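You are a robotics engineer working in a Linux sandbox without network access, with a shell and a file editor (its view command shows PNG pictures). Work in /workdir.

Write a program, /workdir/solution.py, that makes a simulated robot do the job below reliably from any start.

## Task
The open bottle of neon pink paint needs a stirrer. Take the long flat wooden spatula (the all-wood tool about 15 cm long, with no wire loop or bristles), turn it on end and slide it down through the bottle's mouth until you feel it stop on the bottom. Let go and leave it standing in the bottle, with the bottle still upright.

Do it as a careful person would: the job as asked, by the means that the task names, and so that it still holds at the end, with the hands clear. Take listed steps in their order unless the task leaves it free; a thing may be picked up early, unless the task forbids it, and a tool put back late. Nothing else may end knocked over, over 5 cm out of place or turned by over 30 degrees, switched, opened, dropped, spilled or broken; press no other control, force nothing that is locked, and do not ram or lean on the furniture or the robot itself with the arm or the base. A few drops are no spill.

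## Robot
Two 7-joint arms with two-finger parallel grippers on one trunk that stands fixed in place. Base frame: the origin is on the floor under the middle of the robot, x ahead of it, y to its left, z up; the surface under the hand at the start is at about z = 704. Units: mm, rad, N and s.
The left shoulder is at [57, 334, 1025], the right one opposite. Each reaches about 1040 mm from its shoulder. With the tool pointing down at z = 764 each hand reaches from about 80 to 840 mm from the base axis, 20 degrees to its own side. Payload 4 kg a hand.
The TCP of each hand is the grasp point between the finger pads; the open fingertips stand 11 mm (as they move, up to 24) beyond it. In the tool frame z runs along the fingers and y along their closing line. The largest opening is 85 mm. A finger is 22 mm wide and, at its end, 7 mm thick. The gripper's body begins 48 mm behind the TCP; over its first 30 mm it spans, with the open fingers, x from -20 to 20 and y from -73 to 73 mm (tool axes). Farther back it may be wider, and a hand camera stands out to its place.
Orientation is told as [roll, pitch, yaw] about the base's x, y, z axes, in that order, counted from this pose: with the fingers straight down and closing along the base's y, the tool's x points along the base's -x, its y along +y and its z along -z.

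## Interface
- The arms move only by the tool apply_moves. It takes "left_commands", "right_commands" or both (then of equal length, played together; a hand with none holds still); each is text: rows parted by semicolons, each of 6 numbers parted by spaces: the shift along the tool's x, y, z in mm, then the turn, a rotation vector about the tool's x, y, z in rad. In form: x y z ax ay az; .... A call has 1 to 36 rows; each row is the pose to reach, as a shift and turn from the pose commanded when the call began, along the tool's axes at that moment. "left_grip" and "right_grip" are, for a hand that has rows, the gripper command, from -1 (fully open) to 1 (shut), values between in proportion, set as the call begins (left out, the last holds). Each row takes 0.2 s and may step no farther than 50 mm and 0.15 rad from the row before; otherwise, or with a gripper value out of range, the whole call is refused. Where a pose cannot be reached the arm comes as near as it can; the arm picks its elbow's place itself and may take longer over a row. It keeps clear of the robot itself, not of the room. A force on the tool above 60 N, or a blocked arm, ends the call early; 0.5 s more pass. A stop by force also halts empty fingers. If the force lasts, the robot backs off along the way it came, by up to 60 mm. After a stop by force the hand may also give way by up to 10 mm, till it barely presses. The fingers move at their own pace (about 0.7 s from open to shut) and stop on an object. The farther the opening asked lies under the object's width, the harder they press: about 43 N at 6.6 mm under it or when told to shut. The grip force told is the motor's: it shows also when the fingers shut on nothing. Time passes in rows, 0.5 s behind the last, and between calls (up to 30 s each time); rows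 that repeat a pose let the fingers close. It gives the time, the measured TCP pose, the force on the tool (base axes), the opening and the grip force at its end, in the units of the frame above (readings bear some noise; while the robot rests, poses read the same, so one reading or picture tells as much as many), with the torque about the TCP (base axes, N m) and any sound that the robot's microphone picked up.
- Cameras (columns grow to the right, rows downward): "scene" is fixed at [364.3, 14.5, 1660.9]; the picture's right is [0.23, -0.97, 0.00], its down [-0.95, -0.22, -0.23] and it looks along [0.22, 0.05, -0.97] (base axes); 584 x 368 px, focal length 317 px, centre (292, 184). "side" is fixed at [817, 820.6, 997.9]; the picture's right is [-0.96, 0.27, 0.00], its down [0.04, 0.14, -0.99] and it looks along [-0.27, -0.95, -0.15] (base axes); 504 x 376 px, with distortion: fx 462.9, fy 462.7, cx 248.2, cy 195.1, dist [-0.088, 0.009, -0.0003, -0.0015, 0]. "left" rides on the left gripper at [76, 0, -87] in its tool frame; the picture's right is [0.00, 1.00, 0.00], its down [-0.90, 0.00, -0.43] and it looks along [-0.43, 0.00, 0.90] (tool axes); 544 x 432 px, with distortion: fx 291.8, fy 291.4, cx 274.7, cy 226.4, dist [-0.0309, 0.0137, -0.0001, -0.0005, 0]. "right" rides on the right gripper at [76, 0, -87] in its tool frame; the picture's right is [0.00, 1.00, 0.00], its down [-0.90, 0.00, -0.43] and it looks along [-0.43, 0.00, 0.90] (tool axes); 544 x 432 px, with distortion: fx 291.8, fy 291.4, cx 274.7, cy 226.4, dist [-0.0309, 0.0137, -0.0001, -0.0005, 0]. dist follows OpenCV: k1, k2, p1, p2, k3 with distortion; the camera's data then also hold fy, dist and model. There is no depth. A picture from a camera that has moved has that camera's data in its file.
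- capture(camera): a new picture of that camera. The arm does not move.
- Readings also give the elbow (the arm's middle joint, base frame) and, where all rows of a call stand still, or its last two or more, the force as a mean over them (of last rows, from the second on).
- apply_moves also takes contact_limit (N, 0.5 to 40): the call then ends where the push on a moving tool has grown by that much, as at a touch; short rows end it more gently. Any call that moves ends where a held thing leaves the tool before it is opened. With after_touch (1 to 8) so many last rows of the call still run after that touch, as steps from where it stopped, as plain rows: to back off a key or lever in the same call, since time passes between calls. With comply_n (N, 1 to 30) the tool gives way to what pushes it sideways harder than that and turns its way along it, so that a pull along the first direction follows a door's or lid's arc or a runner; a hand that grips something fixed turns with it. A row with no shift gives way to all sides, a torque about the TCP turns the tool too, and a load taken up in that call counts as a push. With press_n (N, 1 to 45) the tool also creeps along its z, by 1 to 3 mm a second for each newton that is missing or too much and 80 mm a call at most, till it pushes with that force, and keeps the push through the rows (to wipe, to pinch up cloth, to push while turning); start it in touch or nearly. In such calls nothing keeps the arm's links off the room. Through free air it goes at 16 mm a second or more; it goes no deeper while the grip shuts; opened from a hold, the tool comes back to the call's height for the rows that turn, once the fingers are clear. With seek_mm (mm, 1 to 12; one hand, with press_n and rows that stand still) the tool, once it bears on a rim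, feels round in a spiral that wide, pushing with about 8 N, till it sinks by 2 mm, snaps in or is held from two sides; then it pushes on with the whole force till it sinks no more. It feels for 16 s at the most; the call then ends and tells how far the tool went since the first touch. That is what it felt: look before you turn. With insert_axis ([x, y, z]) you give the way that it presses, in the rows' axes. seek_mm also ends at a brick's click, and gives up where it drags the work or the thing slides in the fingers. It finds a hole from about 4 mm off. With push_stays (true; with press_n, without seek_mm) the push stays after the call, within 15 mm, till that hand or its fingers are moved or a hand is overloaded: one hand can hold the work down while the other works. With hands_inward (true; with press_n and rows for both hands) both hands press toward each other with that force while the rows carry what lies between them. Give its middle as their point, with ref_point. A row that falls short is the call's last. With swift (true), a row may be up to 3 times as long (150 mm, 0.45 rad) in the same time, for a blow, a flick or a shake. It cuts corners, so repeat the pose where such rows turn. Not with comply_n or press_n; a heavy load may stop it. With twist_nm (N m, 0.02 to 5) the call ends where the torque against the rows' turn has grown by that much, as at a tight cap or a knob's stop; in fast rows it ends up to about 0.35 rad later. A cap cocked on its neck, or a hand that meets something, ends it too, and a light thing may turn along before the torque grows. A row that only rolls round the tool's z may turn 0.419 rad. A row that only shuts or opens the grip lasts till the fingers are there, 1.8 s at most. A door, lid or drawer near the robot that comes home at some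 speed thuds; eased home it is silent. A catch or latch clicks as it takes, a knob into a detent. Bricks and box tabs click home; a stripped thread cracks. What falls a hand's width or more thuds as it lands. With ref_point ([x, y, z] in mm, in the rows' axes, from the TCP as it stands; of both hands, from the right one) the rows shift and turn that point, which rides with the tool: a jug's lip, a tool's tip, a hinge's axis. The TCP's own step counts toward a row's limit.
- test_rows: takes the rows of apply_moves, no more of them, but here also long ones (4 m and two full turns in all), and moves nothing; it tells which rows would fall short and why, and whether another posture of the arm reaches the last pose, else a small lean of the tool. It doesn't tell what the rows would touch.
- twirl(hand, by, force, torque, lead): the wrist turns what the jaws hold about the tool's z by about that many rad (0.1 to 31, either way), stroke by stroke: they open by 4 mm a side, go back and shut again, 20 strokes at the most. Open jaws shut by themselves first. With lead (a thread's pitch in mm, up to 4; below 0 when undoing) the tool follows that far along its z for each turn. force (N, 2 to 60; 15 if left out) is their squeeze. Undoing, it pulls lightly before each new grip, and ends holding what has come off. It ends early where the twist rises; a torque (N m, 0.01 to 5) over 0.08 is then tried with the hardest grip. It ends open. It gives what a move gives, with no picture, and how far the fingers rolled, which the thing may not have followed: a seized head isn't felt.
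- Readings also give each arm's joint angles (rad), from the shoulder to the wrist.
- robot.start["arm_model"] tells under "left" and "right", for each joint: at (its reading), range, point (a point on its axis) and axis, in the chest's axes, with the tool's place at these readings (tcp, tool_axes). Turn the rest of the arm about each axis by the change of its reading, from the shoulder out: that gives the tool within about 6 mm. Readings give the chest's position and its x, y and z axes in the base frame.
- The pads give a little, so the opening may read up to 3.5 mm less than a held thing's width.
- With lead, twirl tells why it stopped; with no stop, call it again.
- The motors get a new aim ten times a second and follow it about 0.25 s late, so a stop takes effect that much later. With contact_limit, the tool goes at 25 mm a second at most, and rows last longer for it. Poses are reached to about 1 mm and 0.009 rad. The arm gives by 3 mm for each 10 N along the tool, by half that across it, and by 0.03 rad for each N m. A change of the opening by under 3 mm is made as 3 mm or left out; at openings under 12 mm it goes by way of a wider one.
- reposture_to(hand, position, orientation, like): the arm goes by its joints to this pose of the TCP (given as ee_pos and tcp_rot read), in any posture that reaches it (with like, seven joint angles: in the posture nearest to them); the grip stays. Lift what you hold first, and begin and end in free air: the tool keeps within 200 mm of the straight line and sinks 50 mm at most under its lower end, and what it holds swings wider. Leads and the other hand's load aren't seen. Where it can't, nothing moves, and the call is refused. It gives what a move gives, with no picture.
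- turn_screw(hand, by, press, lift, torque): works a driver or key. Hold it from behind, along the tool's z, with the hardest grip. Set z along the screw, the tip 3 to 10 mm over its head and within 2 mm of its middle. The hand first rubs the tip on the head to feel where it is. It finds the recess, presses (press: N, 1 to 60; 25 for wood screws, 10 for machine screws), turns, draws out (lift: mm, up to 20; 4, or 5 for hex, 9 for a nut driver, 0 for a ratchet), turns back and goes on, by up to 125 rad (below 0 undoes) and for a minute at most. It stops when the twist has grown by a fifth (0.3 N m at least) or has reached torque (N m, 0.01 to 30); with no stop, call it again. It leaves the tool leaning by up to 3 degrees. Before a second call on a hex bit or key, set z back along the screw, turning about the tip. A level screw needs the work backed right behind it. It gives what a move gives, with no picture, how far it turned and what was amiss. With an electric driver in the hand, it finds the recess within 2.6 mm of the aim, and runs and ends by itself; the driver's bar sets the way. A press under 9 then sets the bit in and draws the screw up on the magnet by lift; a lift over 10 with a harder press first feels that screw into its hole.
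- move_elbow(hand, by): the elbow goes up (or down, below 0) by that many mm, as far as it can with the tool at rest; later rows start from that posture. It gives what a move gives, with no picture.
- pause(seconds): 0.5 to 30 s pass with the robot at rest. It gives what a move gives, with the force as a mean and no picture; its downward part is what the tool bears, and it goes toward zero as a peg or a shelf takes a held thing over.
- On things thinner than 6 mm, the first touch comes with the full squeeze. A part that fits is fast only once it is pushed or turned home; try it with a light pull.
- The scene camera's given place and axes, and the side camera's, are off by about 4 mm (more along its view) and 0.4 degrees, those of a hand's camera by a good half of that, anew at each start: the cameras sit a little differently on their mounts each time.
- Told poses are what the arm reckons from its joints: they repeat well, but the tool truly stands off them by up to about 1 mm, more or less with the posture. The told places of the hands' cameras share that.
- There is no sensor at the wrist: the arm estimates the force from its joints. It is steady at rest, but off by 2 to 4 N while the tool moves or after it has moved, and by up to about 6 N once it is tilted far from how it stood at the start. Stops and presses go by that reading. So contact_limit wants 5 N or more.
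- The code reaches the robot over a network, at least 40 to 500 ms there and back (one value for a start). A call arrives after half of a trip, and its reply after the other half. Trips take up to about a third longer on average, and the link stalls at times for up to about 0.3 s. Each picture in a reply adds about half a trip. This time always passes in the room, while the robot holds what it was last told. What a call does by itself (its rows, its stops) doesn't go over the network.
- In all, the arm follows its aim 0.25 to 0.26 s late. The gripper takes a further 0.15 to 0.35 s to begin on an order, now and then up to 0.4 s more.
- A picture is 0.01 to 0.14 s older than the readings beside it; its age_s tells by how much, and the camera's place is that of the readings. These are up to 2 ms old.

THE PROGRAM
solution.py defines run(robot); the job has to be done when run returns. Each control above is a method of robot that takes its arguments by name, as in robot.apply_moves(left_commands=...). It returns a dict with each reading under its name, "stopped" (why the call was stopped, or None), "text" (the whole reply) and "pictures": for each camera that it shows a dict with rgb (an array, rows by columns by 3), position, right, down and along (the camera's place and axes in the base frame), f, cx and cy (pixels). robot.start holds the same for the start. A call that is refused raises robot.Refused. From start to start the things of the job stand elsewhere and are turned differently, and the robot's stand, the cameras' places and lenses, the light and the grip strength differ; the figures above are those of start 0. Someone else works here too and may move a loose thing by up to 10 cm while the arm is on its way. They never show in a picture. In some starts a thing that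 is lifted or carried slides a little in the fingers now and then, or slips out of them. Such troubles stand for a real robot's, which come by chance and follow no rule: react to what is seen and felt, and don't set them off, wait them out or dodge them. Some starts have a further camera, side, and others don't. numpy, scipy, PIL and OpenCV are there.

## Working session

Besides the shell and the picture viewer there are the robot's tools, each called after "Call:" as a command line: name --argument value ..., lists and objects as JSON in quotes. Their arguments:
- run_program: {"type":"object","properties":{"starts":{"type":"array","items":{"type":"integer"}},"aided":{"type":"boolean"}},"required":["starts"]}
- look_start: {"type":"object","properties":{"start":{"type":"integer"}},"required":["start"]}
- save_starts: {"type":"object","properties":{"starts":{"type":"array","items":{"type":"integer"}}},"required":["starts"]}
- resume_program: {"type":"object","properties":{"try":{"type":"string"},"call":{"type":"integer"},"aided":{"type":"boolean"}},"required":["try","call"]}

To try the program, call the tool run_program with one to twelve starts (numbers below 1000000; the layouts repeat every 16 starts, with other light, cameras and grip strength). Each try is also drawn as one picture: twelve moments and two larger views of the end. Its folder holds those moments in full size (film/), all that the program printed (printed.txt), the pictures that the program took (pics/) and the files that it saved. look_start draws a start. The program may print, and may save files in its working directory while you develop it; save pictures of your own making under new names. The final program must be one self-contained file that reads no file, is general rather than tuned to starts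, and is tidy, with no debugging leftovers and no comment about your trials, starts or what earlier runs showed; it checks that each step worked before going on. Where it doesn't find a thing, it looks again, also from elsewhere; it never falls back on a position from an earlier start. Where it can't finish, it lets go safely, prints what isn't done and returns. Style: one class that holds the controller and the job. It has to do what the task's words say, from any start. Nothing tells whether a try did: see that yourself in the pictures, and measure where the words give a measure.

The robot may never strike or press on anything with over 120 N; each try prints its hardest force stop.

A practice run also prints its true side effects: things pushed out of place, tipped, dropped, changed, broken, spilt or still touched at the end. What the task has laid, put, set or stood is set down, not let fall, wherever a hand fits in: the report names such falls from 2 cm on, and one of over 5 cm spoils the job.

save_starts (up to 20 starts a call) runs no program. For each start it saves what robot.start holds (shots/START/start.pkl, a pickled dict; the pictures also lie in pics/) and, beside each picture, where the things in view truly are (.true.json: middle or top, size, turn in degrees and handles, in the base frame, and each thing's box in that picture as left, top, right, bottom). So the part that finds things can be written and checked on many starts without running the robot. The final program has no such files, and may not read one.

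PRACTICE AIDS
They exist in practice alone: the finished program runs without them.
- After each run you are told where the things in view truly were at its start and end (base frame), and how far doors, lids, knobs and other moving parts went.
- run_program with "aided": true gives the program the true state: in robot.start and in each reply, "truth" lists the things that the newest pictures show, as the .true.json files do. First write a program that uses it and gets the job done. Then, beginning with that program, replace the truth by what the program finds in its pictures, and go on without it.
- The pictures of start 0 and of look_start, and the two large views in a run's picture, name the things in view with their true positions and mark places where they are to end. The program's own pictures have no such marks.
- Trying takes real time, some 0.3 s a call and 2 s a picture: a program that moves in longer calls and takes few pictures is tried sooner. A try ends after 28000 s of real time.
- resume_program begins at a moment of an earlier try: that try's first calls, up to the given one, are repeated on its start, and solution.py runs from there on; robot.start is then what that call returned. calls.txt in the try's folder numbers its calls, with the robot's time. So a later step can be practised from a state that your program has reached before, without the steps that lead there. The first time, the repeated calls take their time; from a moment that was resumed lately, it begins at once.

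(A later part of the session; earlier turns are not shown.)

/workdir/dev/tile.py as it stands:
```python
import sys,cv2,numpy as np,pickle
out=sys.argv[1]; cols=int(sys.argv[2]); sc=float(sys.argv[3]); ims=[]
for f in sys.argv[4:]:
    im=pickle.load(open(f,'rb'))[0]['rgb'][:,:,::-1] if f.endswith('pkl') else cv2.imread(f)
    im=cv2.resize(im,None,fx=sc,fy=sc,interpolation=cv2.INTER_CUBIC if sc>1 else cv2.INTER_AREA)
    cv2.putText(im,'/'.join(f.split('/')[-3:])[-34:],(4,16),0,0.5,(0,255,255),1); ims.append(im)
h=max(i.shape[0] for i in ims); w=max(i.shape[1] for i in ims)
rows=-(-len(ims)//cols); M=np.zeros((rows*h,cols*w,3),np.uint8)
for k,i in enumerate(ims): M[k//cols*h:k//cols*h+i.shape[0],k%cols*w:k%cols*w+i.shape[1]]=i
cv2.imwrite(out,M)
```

Call:
run_program --starts '[116,117,118,119,120,121]' --aided false

```text
start 116: the program ran to its end; ended at 82 s after 38 calls; force stops 0; side effects: none; picture: runs/033_start116/film.png
truly, at the start (base frame, mm): wooden modelling spatula middle [805.0, 257.0, 783.0], turned 167.0 degrees; pink paint top [550.0, 107.0, 708.0], turned -96.0 degrees; neon pink paint bottle middle [550.0, 107.0, 766.0], turned -96.0 degrees; neon pink paint cap middle [450.0, -180.0, 715.0], turned -90.0 degrees; dry clay scrap middle [760.0, 424.0, 773.0], turned -155.0 degrees; white tissue ball middle [695.0, -192.0, 770.0], turned -90.0 degrees; dry clay scrap middle [760.0, 441.0, 777.0], turned 135.0 degrees; dry clay scrap middle [775.0, 405.0, 772.0], turned -115.0 degrees; dry clay scrap middle [768.0, 415.0, 762.0], turned -148.0 degrees; blue paint tube middle [690.0, -256.0, 813.0], turned -98.0 degrees; dry clay scrap middle [762.0, 436.0, 762.0], turned 163.0 degrees; dry clay scrap middle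 [789.0, 402.0, 778.0], turned -14.0 degrees; dry clay scrap middle [766.0, 449.0, 769.0], turned 132.0 degrees; lime pencil middle [765.0, -110.0, 803.0], turned 0.0 degrees; dry clay scrap middle [786.0, 433.0, 774.0], turned -61.0 degrees; dry clay scrap middle [782.0, 452.0, 777.0], turned 108.0 degrees
truly, at the end (base frame, mm): wooden modelling spatula middle [542.0, 106.0, 782.0], turned -171.0 degrees; pink paint top [550.0, 107.0, 708.0], turned -96.0 degrees; crimson paint cap middle [690.0, -393.0, 894.0], turned -90.0 degrees; crimson paint bottle middle [690.0, -393.0, 821.0], turned -90.0 degrees; brown jar lid middle [634.0, -593.0, 772.0], turned -90.0 degrees; neon yellow paint cap middle [722.0, -317.0, 854.0], turned -90.0 degrees; neon pink paint cap middle [450.0, -180.0, 715.0], turned -90.0 degrees; fixative spray button middle [762.0, -394.0, 902.0], slid to -0.0 (shut 0.0, open 3.0); brown slip jar middle [634.0, -593.0, 740.0], turned -90.0 degrees; blue paint tube middle [690.0, -256.0, 813.0], turned -98.0 degrees; neon yellow paint bottle middle [722.0, -317.0, 800.0], turned -90.0 degrees; white eraser middle [445.0, -728.0, 710.0], turned 5.0 degrees; fixative spray middle [762.0, -394.0, 814.0], turned -98.0 degrees; purple pastel block middle [505.0, -730.0, 713.0], turned -10.0 degrees
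truly, parts that move: fixative spray button slides from 0 (shut) to 3 (open) mm: -0 at the start, -0 to -0 on the way, -0 at the end; turntable plate turns from 0 (shut) to 360 (open) degrees: -0 at the start, -0.4 to -0 on the way, -0.4 at the end
The spatula stands in the bottle.

start 117: the program ran to its end; ended at 261 s after 155 calls; force stops 0; side effects: none; picture: runs/033_start117/film.png
truly, at the start (base frame, mm): wooden modelling spatula middle [715.0, 154.0, 783.0], turned -69.0 degrees; pink paint top [604.0, -92.0, 708.0], turned -115.0 degrees; blue paint tube middle [640.0, -306.0, 813.0], turned -98.0 degrees; neon pink paint bottle middle [604.0, -92.0, 766.0], turned -115.0 degrees; white tissue ball middle [645.0, -242.0, 770.0], turned -90.0 degrees; lime pencil middle [715.0, -160.0, 803.0], turned 0.0 degrees; neon yellow paint cap middle [672.0, -367.0, 854.0], turned -90.0 degrees; dark purple paint cap middle [735.0, -280.0, 845.0], turned -90.0 degrees; glue cap middle [748.0, -218.0, 825.0], turned -90.0 degrees; black pastel box middle [698.0, -213.0, 770.0], turned -78.0 degrees; crimson paint cap middle [640.0, -443.0, 894.0], turned -90.0 degrees; neon pink paint cap middle [400.0, -230.0, 715.0], turned -90.0 degrees; blue tube's cap middle [640.0, -306.0, 752.0], turned -98.0 degrees; dark purple paint bottle middle [735.0, -280.0, 794.0], turned -90.0 degrees; neon yellow paint bottle middle [672.0, -367.0, 800.0], turned -90.0 degrees; small glue bottle middle [748.0, -218.0, 782.0], turned -90.0 degrees
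truly, at the end (base frame, mm): wooden modelling spatula middle [608.0, -99.0, 782.0], turned -29.0 degrees; pink paint top [604.0, -92.0, 708.0], turned -115.0 degrees; crimson paint cap middle [640.0, -443.0, 894.0], turned -90.0 degrees; crimson paint bottle middle [640.0, -443.0, 821.0], turned -90.0 degrees; neon yellow paint cap middle [672.0, -367.0, 854.0], turned -90.0 degrees; fixative spray button middle [712.0, -444.0, 902.0], slid to -0.0 (shut 0.0, open 3.0); blue paint tube middle [640.0, -306.0, 813.0], turned -98.0 degrees; neon pink paint cap middle [400.0, -230.0, 715.0], turned -90.0 degrees; neon yellow paint bottle middle [672.0, -367.0, 800.0], turned -90.0 degrees; brown jar lid middle [584.0, -643.0, 772.0], turned -90.0 degrees; fixative spray middle [712.0, -444.0, 814.0], turned -98.0 degrees; blue tube's cap middle [640.0, -306.0, 752.0], turned -98.0 degrees; brown slip jar middle [584.0, -643.0, 740.0], turned -90.0 degrees; white tissue ball middle [645.0, -242.0, 770.0], turned -90.0 degrees; dark purple paint cap middle [735.0, -280.0, 845.0], turned -90.0 degrees; frosted can cap middle [794.0, -346.0, 901.0], turned -90.0 degrees
truly, parts that move: fixative spray button slides from 0 (shut) to 3 (open) mm: -0 at the start, -0 to -0 on the way, -0 at the end; varnish spray button slides from 0 (shut) to 3 (open) mm: -0 at the start, -0 to -0 on the way, -0 at the end; turntable plate turns from 0 (shut) to 360 (open) degrees: -0 at the start, -0.1 to 0.3 on the way, 0.1 at the end; palette lid turns from 0 (shut) to 178 (open) degrees: -0 at the start, -0 to -0 on the way, -0 at the end
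Trouble: the spatula is not in the fingers
The spatula is no longer where it was.
Trouble: the spatula is not in the fingers
Trouble: the spatula is not in the fingers
Trouble: the spatula is not in the fingers
Trouble: the spatula is not in the fingers
The spatula stands in the bottle.

start 118: the program ran to its end; ended at 126 s after 71 calls; force stops 0; side effects: none; picture: runs/033_start118/film.png
truly, at the start (base frame, mm): wooden modelling spatula middle [936.0, 87.0, 783.0], turned 32.0 degrees; pink paint top [653.0, -11.0, 708.0], turned 174.0 degrees; neon pink paint cap middle [500.0, -280.0, 715.0], turned -90.0 degrees; blue paint tube middle [740.0, -356.0, 813.0], turned -98.0 degrees; neon pink paint bottle middle [653.0, -11.0, 766.0], turned 174.0 degrees; white tissue ball middle [745.0, -292.0, 770.0], turned -90.0 degrees; neon yellow paint cap middle [772.0, -417.0, 854.0], turned -90.0 degrees; lime pencil middle [815.0, -210.0, 803.0], turned 0.0 degrees; blue tube's cap middle [740.0, -356.0, 752.0], turned -98.0 degrees; black pastel box middle [798.0, -263.0, 770.0], turned -78.0 degrees; crimson paint cap middle [740.0, -493.0, 894.0], turned -90.0 degrees; dark purple paint cap middle [835.0, -330.0, 845.0], turned -90.0 degrees; glue cap middle [848.0, -268.0, 825.0], turned -90.0 degrees; neon yellow paint bottle middle [772.0, -417.0, 800.0], turned -90.0 degrees; dark purple paint bottle middle [835.0, -330.0, 794.0], turned -90.0 degrees; crimson paint bottle middle [740.0, -493.0, 821.0], turned -90.0 degrees
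truly, at the end (base frame, mm): wooden modelling spatula middle [661.0, -10.0, 783.0], turned -13.0 degrees; pink paint top [653.0, -11.0, 708.0], turned 174.0 degrees; neon pink paint cap middle [500.0, -280.0, 715.0], turned -90.0 degrees; crimson paint cap middle [740.0, -493.0, 894.0], turned -90.0 degrees; crimson paint bottle middle [740.0, -493.0, 821.0], turned -90.0 degrees; neon yellow paint cap middle [772.0, -417.0, 854.0], turned -90.0 degrees; blue paint tube middle [740.0, -356.0, 813.0], turned -98.0 degrees
truly, parts that move: turntable plate turns from 0 (shut) to 360 (open) degrees: -0 at the start, -0.8 to 0.2 on the way, 0.2 at the end; mist bottle button slides from 0 (shut) to 6 (open) mm: -0 at the start, -0 to -0 on the way, -0 at the end
The spatula is no longer where it was.
The spatula stands in the bottle.

start 119: the program ran to its end; ended at 123 s after 68 calls; force stops 0; side effects: none; picture: runs/033_start119/film.png
truly, at the start (base frame, mm): wooden modelling spatula middle [777.0, 207.0, 783.0], turned 2.0 degrees; pink paint top [536.0, 23.0, 708.0], turned -43.0 degrees; neon pink paint bottle middle [536.0, 23.0, 766.0], turned -43.0 degrees; dry clay scrap middle [760.0, 373.0, 773.0], turned -155.0 degrees; dry clay scrap middle [760.0, 391.0, 777.0], turned 135.0 degrees; dry clay scrap middle [775.0, 355.0, 772.0], turned -115.0 degrees; dry clay scrap middle [768.0, 365.0, 762.0], turned -148.0 degrees; neon pink paint cap middle [450.0, -230.0, 715.0], turned -90.0 degrees; dry clay scrap middle [763.0, 386.0, 762.0], turned 163.0 degrees; dry clay scrap middle [766.0, 399.0, 769.0], turned 132.0 degrees; dry clay scrap middle [789.0, 352.0, 778.0], turned -14.0 degrees; white tissue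 ball middle [695.0, -242.0, 770.0], turned -90.0 degrees; blue paint tube middle [690.0, -306.0, 813.0], turned -98.0 degrees; dry clay scrap middle [786.0, 383.0, 774.0], turned -61.0 degrees; dry clay scrap middle [783.0, 401.0, 777.0], turned 108.0 degrees; flat wooden stick middle [801.0, 379.0, 788.0], turned 22.0 degrees
truly, at the end (base frame, mm): wooden modelling spatula middle [534.0, 30.0, 782.0], turned 99.0 degrees; pink paint top [536.0, 23.0, 708.0], turned -43.0 degrees; crimson paint cap middle [690.0, -443.0, 894.0], turned -90.0 degrees; neon pink paint cap middle [450.0, -230.0, 715.0], turned -90.0 degrees; crimson paint bottle middle [690.0, -443.0, 821.0], turned -90.0 degrees; neon yellow paint cap middle [722.0, -367.0, 854.0], turned -90.0 degrees; fixative spray button middle [762.0, -444.0, 902.0], slid to -0.0 (shut 0.0, open 3.0); blue paint tube middle [690.0, -306.0, 813.0], turned -98.0 degrees; brown jar lid middle [634.0, -643.0, 772.0], turned -90.0 degrees; neon yellow paint bottle middle [722.0, -367.0, 800.0], turned -90.0 degrees; blue tube's cap middle [690.0, -306.0, 752.0], turned -98.0 degrees; fixative spray middle [762.0, -444.0, 814.0], turned -98.0 degrees; brown slip jar middle [634.0, -643.0, 740.0], turned -90.0 degrees
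truly, parts that move: fixative spray button slides from 0 (shut) to 3 (open) mm: -0 at the start, -0 to -0 on the way, -0 at the end; turntable plate turns from 0 (shut) to 360 (open) degrees: -0 at the start, -0 to 0.1 on the way, -0 at the end
The spatula is no longer where it was.
The spatula stands in the bottle.

start 120: the program ran to its end; ended at 115 s after 55 calls; force stops 0; side effects: none; picture: runs/033_start120/film.png
truly, at the start (base frame, mm): wooden modelling spatula middle [744.0, 88.0, 783.0], turned -48.0 degrees; pink paint top [535.0, -138.0, 708.0], turned 159.0 degrees; blue paint tube middle [690.0, -356.0, 813.0], turned -98.0 degrees; neon yellow paint cap middle [722.0, -417.0, 854.0], turned -90.0 degrees; crimson paint cap middle [690.0, -493.0, 894.0], turned -90.0 degrees; white tissue ball middle [695.0, -292.0, 770.0], turned -90.0 degrees; dark purple paint cap middle [785.0, -330.0, 845.0], turned -90.0 degrees; neon yellow paint bottle middle [722.0, -417.0, 800.0], turned -90.0 degrees; neon pink paint cap middle [450.0, -280.0, 715.0], turned -90.0 degrees; blue tube's cap middle [690.0, -356.0, 752.0], turned -98.0 degrees; crimson paint bottle middle [690.0, -493.0, 821.0], turned -90.0 degrees; neon pink paint bottle middle [535.0, -138.0, 766.0], turned 159.0 degrees; fixative spray button middle [762.0, -494.0, 902.0], slid to -0.0 (shut 0.0, open 3.0); black pastel box middle [748.0, -263.0, 770.0], turned -78.0 degrees; glue cap middle [798.0, -268.0, 825.0], turned -90.0 degrees; lime pencil middle [765.0, -210.0, 803.0], turned 0.0 degrees
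truly, at the end (base frame, mm): wooden modelling spatula middle [527.0, -140.0, 782.0], turned -178.0 degrees; pink paint top [535.0, -138.0, 708.0], turned 159.0 degrees; crimson paint cap middle [690.0, -493.0, 894.0], turned -90.0 degrees; neon pink paint cap middle [450.0, -280.0, 715.0], turned -90.0 degrees; crimson paint bottle middle [690.0, -493.0, 821.0], turned -90.0 degrees; neon yellow paint cap middle [722.0, -417.0, 854.0], turned -90.0 degrees; blue paint tube middle [690.0, -356.0, 813.0], turned -98.0 degrees; fixative spray button middle [762.0, -494.0, 902.0], slid to -0.0 (shut 0.0, open 3.0); neon yellow paint bottle middle [722.0, -417.0, 800.0], turned -90.0 degrees; blue tube's cap middle [690.0, -356.0, 752.0], turned -98.0 degrees; neon pink paint bottle middle [535.0, -138.0, 766.0], turned 159.0 degrees; white tissue ball middle [695.0, -292.0, 770.0], turned -90.0 degrees; brown jar lid middle [634.0, -693.0, 772.0], turned -90.0 degrees; fixative spray middle [762.0, -494.0, 814.0], turned -98.0 degrees
truly, parts that move: fixative spray button slides from 0 (shut) to 3 (open) mm: -0 at the start, -0 to -0 on the way, -0 at the end; turntable plate turns from 0 (shut) to 360 (open) degrees: -0 at the start, -0 to 0.7 on the way, 0.5 at the end; palette lid turns from 0 (shut) to 178 (open) degrees: -0 at the start, -0 to -0 on the way, -0 at the end
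The spatula stands in the bottle.

start 121: the program ran to its end; ended at 138 s after 63 calls; force stops 0; side effects: none; picture: runs/033_start121/film.png
truly, at the start (base frame, mm): wooden modelling spatula middle [815.0, 122.0, 783.0], turned 22.0 degrees; pink paint top [419.0, 41.0, 708.0], turned -67.0 degrees; dry clay scrap middle [710.0, 391.0, 777.0], turned 135.0 degrees; blue paint tube middle [640.0, -306.0, 813.0], turned -98.0 degrees; dry clay scrap middle [710.0, 373.0, 773.0], turned -155.0 degrees; white tissue ball middle [645.0, -242.0, 770.0], turned -90.0 degrees; dry clay scrap middle [716.0, 399.0, 769.0], turned 132.0 degrees; lime pencil middle [715.0, -160.0, 803.0], turned 0.0 degrees; dry clay scrap middle [713.0, 386.0, 762.0], turned 163.0 degrees; dry clay scrap middle [725.0, 355.0, 772.0], turned -115.0 degrees; dark purple paint cap middle [735.0, -280.0, 845.0], turned -90.0 degrees; dry clay scrap middle [718.0, 365.0, 762.0], turned -148.0 degrees; dry clay scrap middle [733.0, 401.0, 777.0], turned 108.0 degrees; neon yellow paint cap middle [672.0, -367.0, 854.0], turned -90.0 degrees; glue cap middle [748.0, -218.0, 825.0], turned -90.0 degrees; dry clay scrap middle [739.0, 352.0, 778.0], turned -14.0 degrees
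truly, at the end (base frame, mm): wooden modelling spatula middle [413.0, 39.0, 782.0], turned 175.0 degrees; pink paint top [418.0, 41.0, 708.0], turned -67.0 degrees; crimson paint cap middle [640.0, -443.0, 894.0], turned -90.0 degrees; crimson paint bottle middle [640.0, -443.0, 821.0], turned -90.0 degrees; neon yellow paint cap middle [672.0, -367.0, 854.0], turned -90.0 degrees; fixative spray button middle [712.0, -444.0, 902.0], slid to -0.0 (shut 0.0, open 3.0); blue paint tube middle [640.0, -306.0, 813.0], turned -98.0 degrees; neon pink paint cap middle [400.0, -230.0, 715.0], turned -90.0 degrees; neon yellow paint bottle middle [672.0, -367.0, 800.0], turned -90.0 degrees; brown jar lid middle [584.0, -643.0, 772.0], turned -90.0 degrees; fixative spray middle [712.0, -444.0, 814.0], turned -98.0 degrees; blue tube's cap middle [640.0, -306.0, 752.0], turned -98.0 degrees; brown slip jar middle [584.0, -643.0, 740.0], turned -90.0 degrees; dry clay scrap middle [710.0, 391.0, 777.0], turned 135.0 degrees; white tissue ball middle [645.0, -242.0, 770.0], turned -90.0 degrees; dry clay scrap middle [710.0, 373.0, 773.0], turned -155.0 degrees
truly, parts that move: fixative spray button slides from 0 (shut) to 3 (open) mm: -0 at the start, -0 to -0 on the way, -0 at the end; turntable plate turns from 0 (shut) to 360 (open) degrees: -0 at the start, -0 to 0.7 on the way, 0.6 at the end; palette lid turns from 0 (shut) to 178 (open) degrees: -0 at the start, -0 to -0 on the way, -0 at the end
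The spatula stands in the bottle.
```

View /workdir/runs/032_start115/film.png

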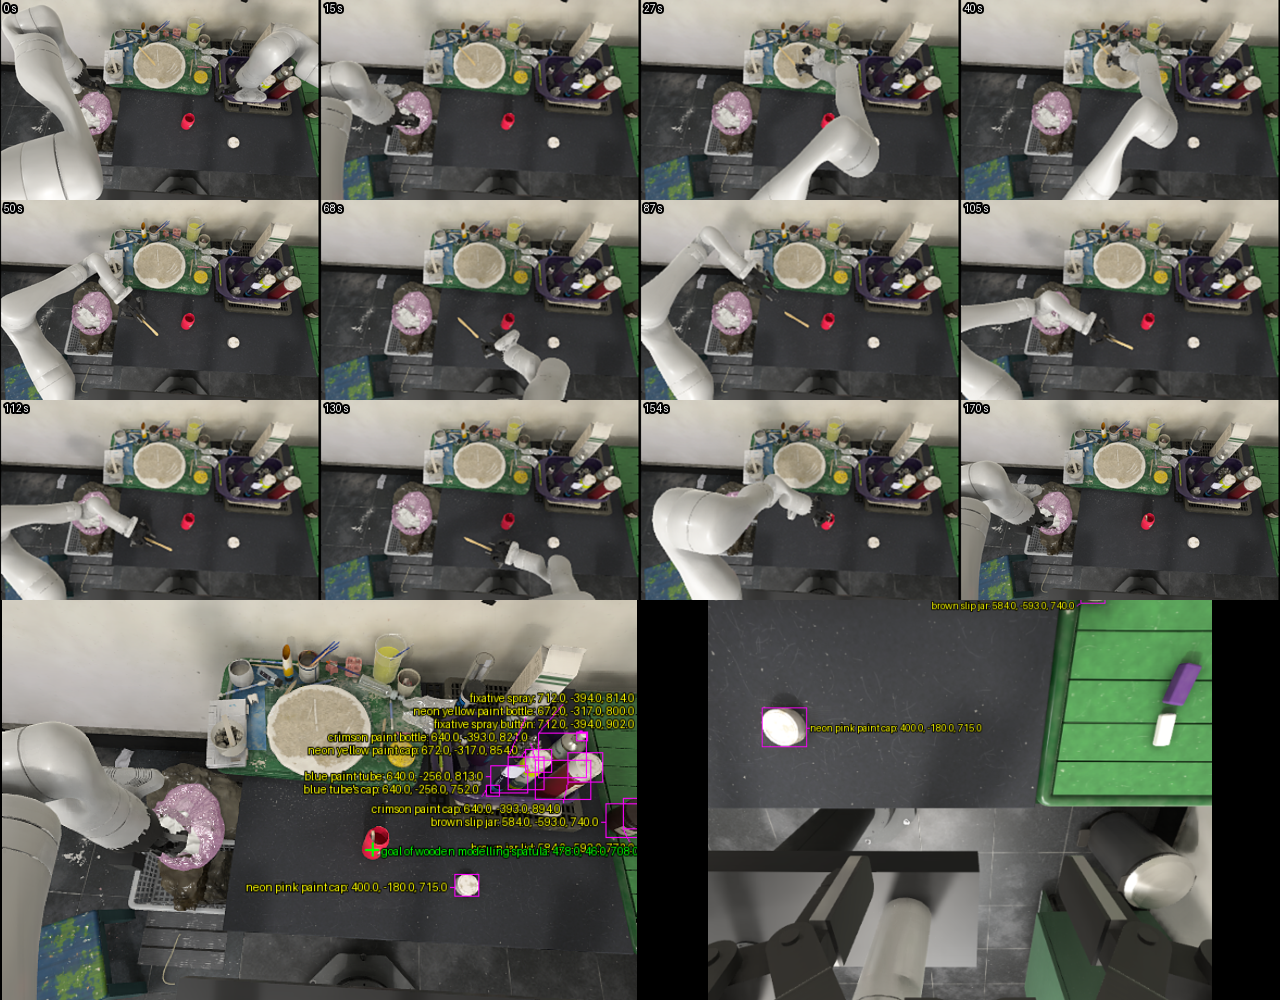

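Call:
run_program --starts '[122,123,124,125]' --aided false

```text
start 122: the program ran to its end; ended at 141 s after 78 calls; force stops 0; side effects: none; picture: runs/034_start122/film.png
truly, at the start (base frame, mm): wooden modelling spatula middle [783.0, 264.0, 783.0], turned -87.0 degrees; pink paint top [434.0, -96.0, 708.0], turned 27.0 degrees; neon pink paint bottle middle [434.0, -96.0, 766.0], turned 27.0 degrees; blue paint tube middle [690.0, -256.0, 813.0], turned -98.0 degrees; neon pink paint cap middle [450.0, -180.0, 715.0], turned -90.0 degrees; neon yellow paint cap middle [722.0, -317.0, 854.0], turned -90.0 degrees; crimson paint cap middle [690.0, -393.0, 894.0], turned -90.0 degrees; dry clay scrap middle [760.0, 424.0, 773.0], turned -155.0 degrees; dry clay scrap middle [775.0, 405.0, 772.0], turned -115.0 degrees; dry clay scrap middle [760.0, 441.0, 777.0], turned 135.0 degrees; white tissue ball middle [695.0, -192.0, 770.0], turned -90.0 degrees; dry clay scrap middle [768.0, 415.0, 762.0], turned -148.0 degrees; dry clay scrap middle [789.0, 402.0, 778.0], turned -14.0 degrees; dry clay scrap middle [762.0, 436.0, 762.0], turned 163.0 degrees; flat wooden stick middle [801.0, 429.0, 788.0], turned 22.0 degrees; dry clay scrap middle [786.0, 433.0, 774.0], turned -61.0 degrees
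truly, at the end (base frame, mm): wooden modelling spatula middle [436.0, -104.0, 783.0], turned -84.0 degrees; pink paint top [434.0, -96.0, 708.0], turned 27.0 degrees; crimson paint cap middle [690.0, -393.0, 894.0], turned -90.0 degrees; crimson paint bottle middle [690.0, -393.0, 821.0], turned -90.0 degrees; neon yellow paint cap middle [722.0, -317.0, 854.0], turned -90.0 degrees; neon pink paint cap middle [450.0, -180.0, 715.0], turned -90.0 degrees; fixative spray button middle [762.0, -394.0, 902.0], slid to -0.0 (shut 0.0, open 3.0); blue paint tube middle [690.0, -256.0, 813.0], turned -98.0 degrees; neon yellow paint bottle middle [722.0, -317.0, 800.0], turned -90.0 degrees; white eraser middle [445.0, -728.0, 710.0], turned 5.0 degrees; neon pink paint bottle middle [434.0, -96.0, 766.0], turned 27.0 degrees; fixative spray middle [762.0, -394.0, 814.0], turned -98.0 degrees; purple pastel block middle [505.0, -730.0, 713.0], turned -10.0 degrees
truly, parts that move: fixative spray button slides from 0 (shut) to 3 (open) mm: -0 at the start, -0 to -0 on the way, -0 at the end; palette lid turns from 0 (shut) to 178 (open) degrees: -0 at the start, -0 to -0 on the way, -0 at the end; turntable plate turns from 0 (shut) to 360 (open) degrees: -0 at the start, -1.2 to 1.2 on the way, 1.2 at the end
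Trouble: the spatula is not in the fingers
The spatula stands in the bottle.

start 123: the program ran to its end; ended at 115 s after 64 calls; force stops 0; side effects: none; picture: runs/034_start123/film.png
truly, at the start (base frame, mm): wooden modelling spatula middle [798.0, 215.0, 783.0], turned -54.0 degrees; pink paint top [375.0, -73.0, 708.0], turned -66.0 degrees; lime pencil middle [715.0, -160.0, 803.0], turned 0.0 degrees; white tissue ball middle [645.0, -242.0, 770.0], turned -90.0 degrees; blue paint tube middle [640.0, -306.0, 813.0], turned -98.0 degrees; neon pink paint bottle middle [375.0, -73.0, 766.0], turned -66.0 degrees; black pastel box middle [698.0, -213.0, 770.0], turned -78.0 degrees; glue cap middle [748.0, -218.0, 825.0], turned -90.0 degrees; dark purple paint cap middle [735.0, -280.0, 845.0], turned -90.0 degrees; neon pink paint cap middle [400.0, -230.0, 715.0], turned -90.0 degrees; neon yellow paint cap middle [672.0, -367.0, 854.0], turned -90.0 degrees; blue tube's cap middle [640.0, -306.0, 752.0], turned -98.0 degrees; small glue bottle middle [748.0, -218.0, 782.0], turned -90.0 degrees; dark purple paint bottle middle [735.0, -280.0, 794.0], turned -90.0 degrees; neon yellow paint bottle middle [672.0, -367.0, 800.0], turned -90.0 degrees; round yellow sponge middle [740.0, -78.0, 728.0]
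truly, at the end (base frame, mm): wooden modelling spatula middle [367.0, -71.0, 782.0], turned 175.0 degrees; pink paint top [375.0, -73.0, 708.0], turned -66.0 degrees; crimson paint cap middle [640.0, -443.0, 894.0], turned -90.0 degrees; crimson paint bottle middle [640.0, -443.0, 821.0], turned -90.0 degrees; neon yellow paint cap middle [672.0, -367.0, 854.0], turned -90.0 degrees; fixative spray button middle [712.0, -444.0, 902.0], slid to -0.0 (shut 0.0, open 3.0); blue paint tube middle [640.0, -306.0, 813.0], turned -98.0 degrees; neon pink paint cap middle [400.0, -230.0, 715.0], turned -90.0 degrees; neon yellow paint bottle middle [672.0, -367.0, 800.0], turned -90.0 degrees; brown jar lid middle [584.0, -643.0, 772.0], turned -90.0 degrees; fixative spray middle [712.0, -444.0, 814.0], turned -98.0 degrees; blue tube's cap middle [640.0, -306.0, 752.0], turned -98.0 degrees; brown slip jar middle [584.0, -643.0, 740.0], turned -90.0 degrees; dry clay scrap middle [710.0, 391.0, 777.0], turned 135.0 degrees; white tissue ball middle [645.0, -242.0, 770.0], turned -90.0 degrees; dry clay scrap middle [710.0, 373.0, 773.0], turned -155.0 degrees
truly, parts that move: fixative spray button slides from 0 (shut) to 3 (open) mm: -0 at the start, -0 to -0 on the way, -0 at the end; turntable plate turns from 0 (shut) to 360 (open) degrees: 0 at the start, -0.7 to 0 on the way, -0.6 at the end
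The spatula is no longer where it was.
The spatula stands in the bottle.

start 124: the program ran to its end; ended at 103 s after 56 calls; force stops 0; side effects: none; picture: runs/034_start124/film.png
truly, at the start (base frame, mm): wooden modelling spatula middle [811.0, 113.0, 783.0], turned -31.0 degrees; pink paint top [356.0, -15.0, 708.0], turned 104.0 degrees; neon pink paint cap middle [450.0, -230.0, 715.0], turned -90.0 degrees; blue paint tube middle [690.0, -306.0, 813.0], turned -98.0 degrees; dry clay scrap middle [760.0, 391.0, 777.0], turned 135.0 degrees; dry clay scrap middle [760.0, 373.0, 773.0], turned -155.0 degrees; white tissue ball middle [695.0, -242.0, 770.0], turned -90.0 degrees; dry clay scrap middle [763.0, 386.0, 762.0], turned 163.0 degrees; dry clay scrap middle [766.0, 399.0, 769.0], turned 132.0 degrees; dry clay scrap middle [775.0, 355.0, 772.0], turned -115.0 degrees; dry clay scrap middle [768.0, 365.0, 762.0], turned -148.0 degrees; neon yellow paint cap middle [722.0, -367.0, 854.0], turned -90.0 degrees; dry clay scrap middle [783.0, 401.0, 777.0], turned 108.0 degrees; dry clay scrap middle [789.0, 352.0, 778.0], turned -14.0 degrees; dry clay scrap middle [786.0, 383.0, 774.0], turned -61.0 degrees; dry clay scrap middle [777.0, 403.0, 762.0], turned 109.0 degrees
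truly, at the end (base frame, mm): wooden modelling spatula middle [361.0, -20.0, 782.0], turned -45.0 degrees; pink paint top [356.0, -15.0, 708.0], turned 104.0 degrees; crimson paint cap middle [690.0, -443.0, 894.0], turned -90.0 degrees; neon pink paint cap middle [450.0, -230.0, 715.0], turned -90.0 degrees; crimson paint bottle middle [690.0, -443.0, 821.0], turned -90.0 degrees; neon yellow paint cap middle [722.0, -367.0, 854.0], turned -90.0 degrees; fixative spray button middle [762.0, -444.0, 902.0], slid to -0.0 (shut 0.0, open 3.0); blue paint tube middle [690.0, -306.0, 813.0], turned -98.0 degrees; brown jar lid middle [634.0, -643.0, 772.0], turned -90.0 degrees; neon yellow paint bottle middle [722.0, -367.0, 800.0], turned -90.0 degrees; blue tube's cap middle [690.0, -306.0, 752.0], turned -98.0 degrees; fixative spray middle [762.0, -444.0, 814.0], turned -98.0 degrees; brown slip jar middle [634.0, -643.0, 740.0], turned -90.0 degrees
truly, parts that move: fixative spray button slides from 0 (shut) to 3 (open) mm: -0 at the start, -0 to -0 on the way, -0 at the end; turntable plate turns from 0 (shut) to 360 (open) degrees: -0 at the start, -0 to 0.8 on the way, 0.3 at the end
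Trouble: the spatula is not in the fingers
The spatula stands in the bottle.

start 125: the program ran to its end; ended at 215 s after 123 calls; force stops 0; side effects: none; picture: runs/034_start125/film.png
truly, at the start (base frame, mm): wooden modelling spatula middle [818.0, 130.0, 783.0], turned 73.0 degrees; pink paint top [407.0, 32.0, 708.0], turned 66.0 degrees; neon pink paint cap middle [500.0, -280.0, 715.0], turned -90.0 degrees; neon pink paint bottle middle [407.0, 32.0, 766.0], turned 66.0 degrees; white tissue ball middle [745.0, -292.0, 770.0], turned -90.0 degrees; blue paint tube middle [740.0, -356.0, 813.0], turned -98.0 degrees; lime pencil middle [815.0, -210.0, 803.0], turned 0.0 degrees; black pastel box middle [798.0, -263.0, 770.0], turned -78.0 degrees; glue cap middle [848.0, -268.0, 825.0], turned -90.0 degrees; neon yellow paint cap middle [772.0, -417.0, 854.0], turned -90.0 degrees; dark purple paint cap middle [835.0, -330.0, 845.0], turned -90.0 degrees; small glue bottle middle [848.0, -268.0, 782.0], turned -90.0 degrees; neon yellow paint bottle middle [772.0, -417.0, 800.0], turned -90.0 degrees; dry clay scrap middle [810.0, 323.0, 773.0], turned -155.0 degrees; dark purple paint bottle middle [835.0, -330.0, 794.0], turned -90.0 degrees; round yellow sponge middle [840.0, -128.0, 728.0]
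truly, at the end (base frame, mm): wooden modelling spatula middle [407.0, 23.0, 783.0], turned -57.0 degrees; pink paint top [407.0, 32.0, 708.0], turned 66.0 degrees; neon pink paint cap middle [500.0, -280.0, 715.0], turned -90.0 degrees; crimson paint cap middle [740.0, -493.0, 894.0], turned -90.0 degrees; crimson paint bottle middle [740.0, -493.0, 821.0], turned -90.0 degrees; neon yellow paint cap middle [772.0, -417.0, 854.0], turned -90.0 degrees; blue paint tube middle [740.0, -356.0, 813.0], turned -98.0 degrees
truly, parts that move: turntable plate turns from 0 (shut) to 360 (open) degrees: -0 at the start, -1 to -0 on the way, -1 at the end
Trouble: the spatula is not in the fingers
Trouble: the spatula is not in the fingers
The spatula stands in the bottle.
```

```bash
cd /workdir && F=""; for r in runs/032_* runs/033_* runs/034_*; do F="$F $(ls $r/pics/*.png | sort -V | tail -1)"; done; python dev/tile.py /tmp/ends.png 4 0.62 $F; md5sum solution.py; for r in runs/032_* runs/033_* runs/034_*; do echo "$(basename $r): slips $(grep -c 'not in the fingers' $r/printed.txt), other troubles $(grep Trouble $r/printed.txt | grep -vc 'not in the fingers'), moved $(grep -c 'no longer' $r/printed.txt)"; done
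```

```text
9bceb8bd5489306a5b15ec9a46760e48  solution.py
032_start110: slips 0, other troubles 0, moved 0
032_start111: slips 0, other troubles 0, moved 0
032_start112: slips 0, other troubles 0, moved 0
032_start113: slips 0, other troubles 0, moved 0
032_start114: slips 0, other troubles 0, moved 0
032_start115: slips 0, other troubles 0, moved 1
033_start116: slips 0, other troubles 0, moved 0
033_start117: slips 5, other troubles 0, moved 1
033_start118: slips 0, other troubles 0, moved 1
033_start119: slips 0, other troubles 0, moved 1
033_start120: slips 0, other troubles 0, moved 0
033_start121: slips 0, other troubles 0, moved 0
034_start122: slips 1, other troubles 0, moved 0
034_start123: slips 0, other troubles 0, moved 1
034_start124: slips 1, other troubles 0, moved 0
034_start125: slips 2, other troubles 0, moved 0
```

View /tmp/ends.png

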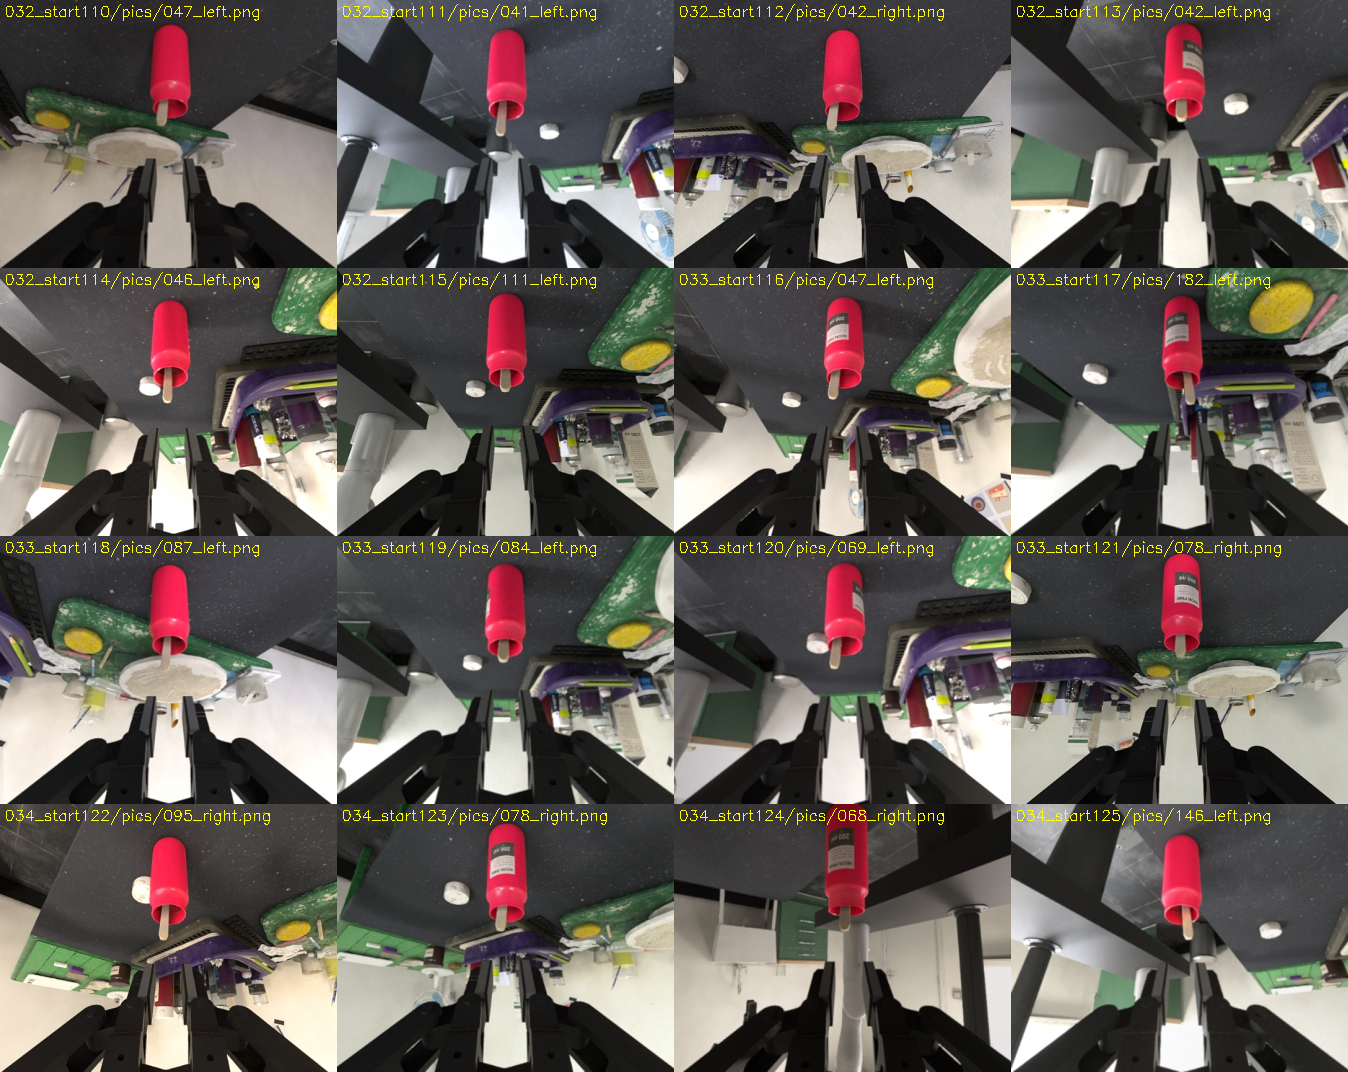

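View /workdir/runs/033_start117/film.png

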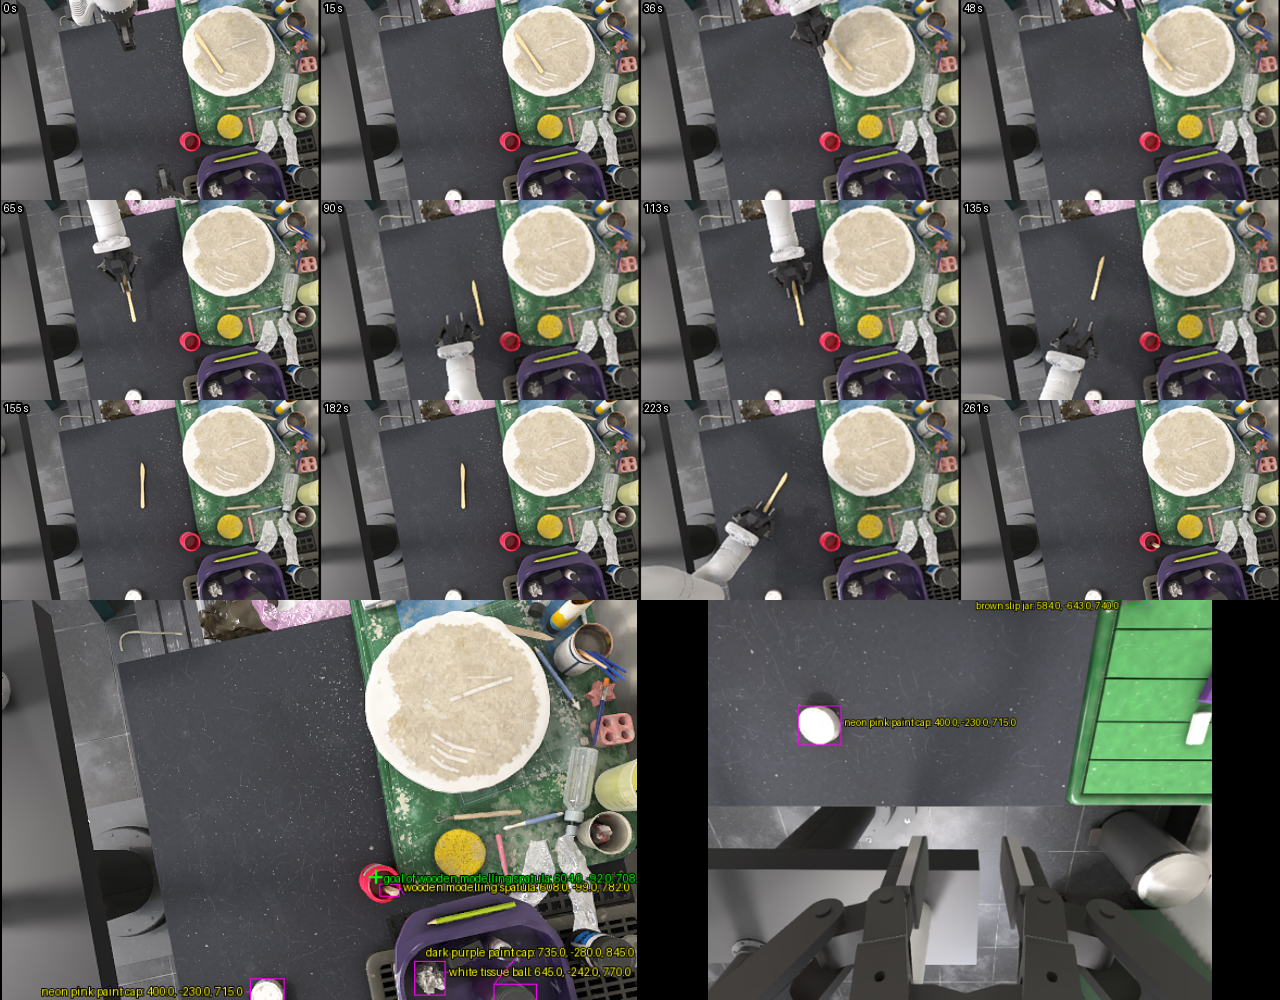

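View /workdir/runs/034_start124/film.png

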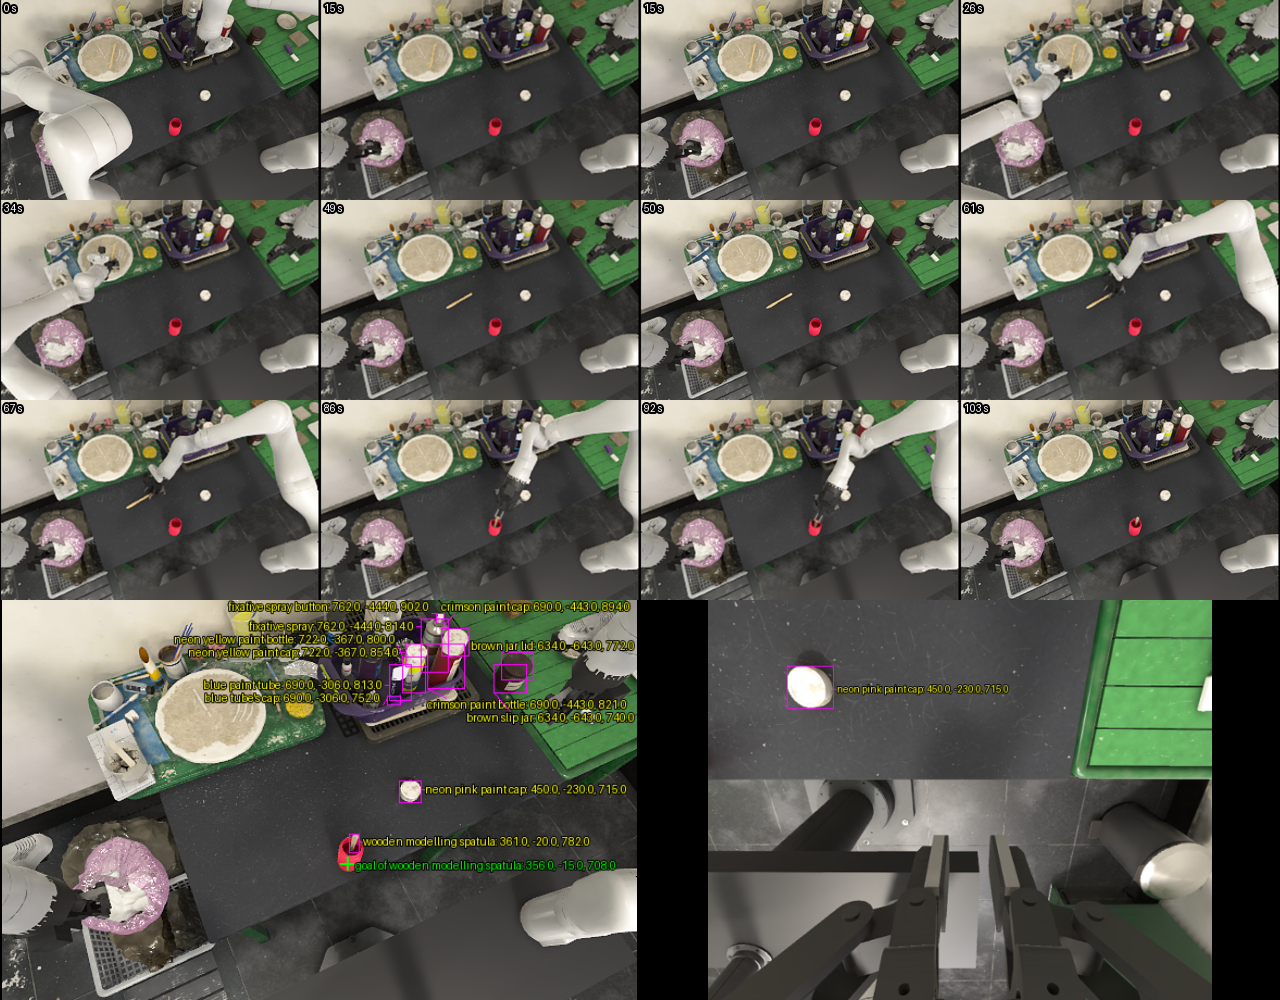

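```bash
cd /workdir && tail -30 runs/034_start124/calls.txt | tr '\n' ';'; echo; python dev/tile.py /tmp/a.png 4 0.6 $(ls runs/034_start124/pics/*.png | sort -V | tail -12)
```

```text
27 49.5 s capture;28 50.8 s test_rows;29 55.8 s apply_moves;30 58.2 s apply_moves;31 58.3 s capture;32 61.4 s apply_moves;33 61.5 s capture;34 63.2 s apply_moves;35 66.6 s apply_moves;36 67.4 s apply_moves;37 69.4 s apply_moves;38 70.8 s apply_moves;39 70.9 s capture;40 71.2 s test_rows;41 78.0 s apply_moves;42 78.2 s capture;43 79.9 s apply_moves;44 80.0 s capture;45 81.1 s apply_moves;46 85.5 s apply_moves;47 85.6 s capture;48 88.2 s apply_moves;49 92.3 s apply_moves;50 93.8 s apply_moves;51 95.8 s apply_moves;52 96.8 s apply_moves;53 98.8 s apply_moves;54 98.9 s capture;55 99.1 s test_rows;56 102.9 s apply_moves;
```

View /tmp/a.png

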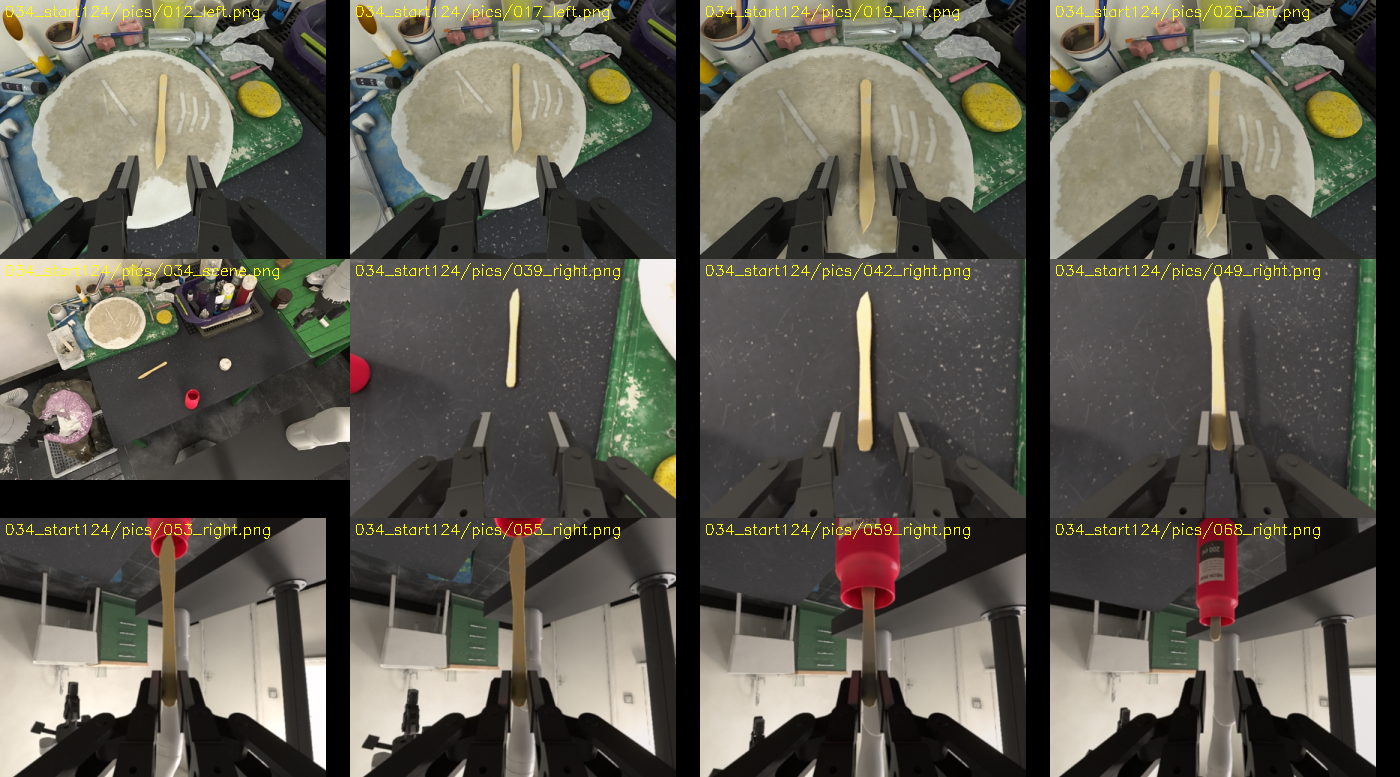

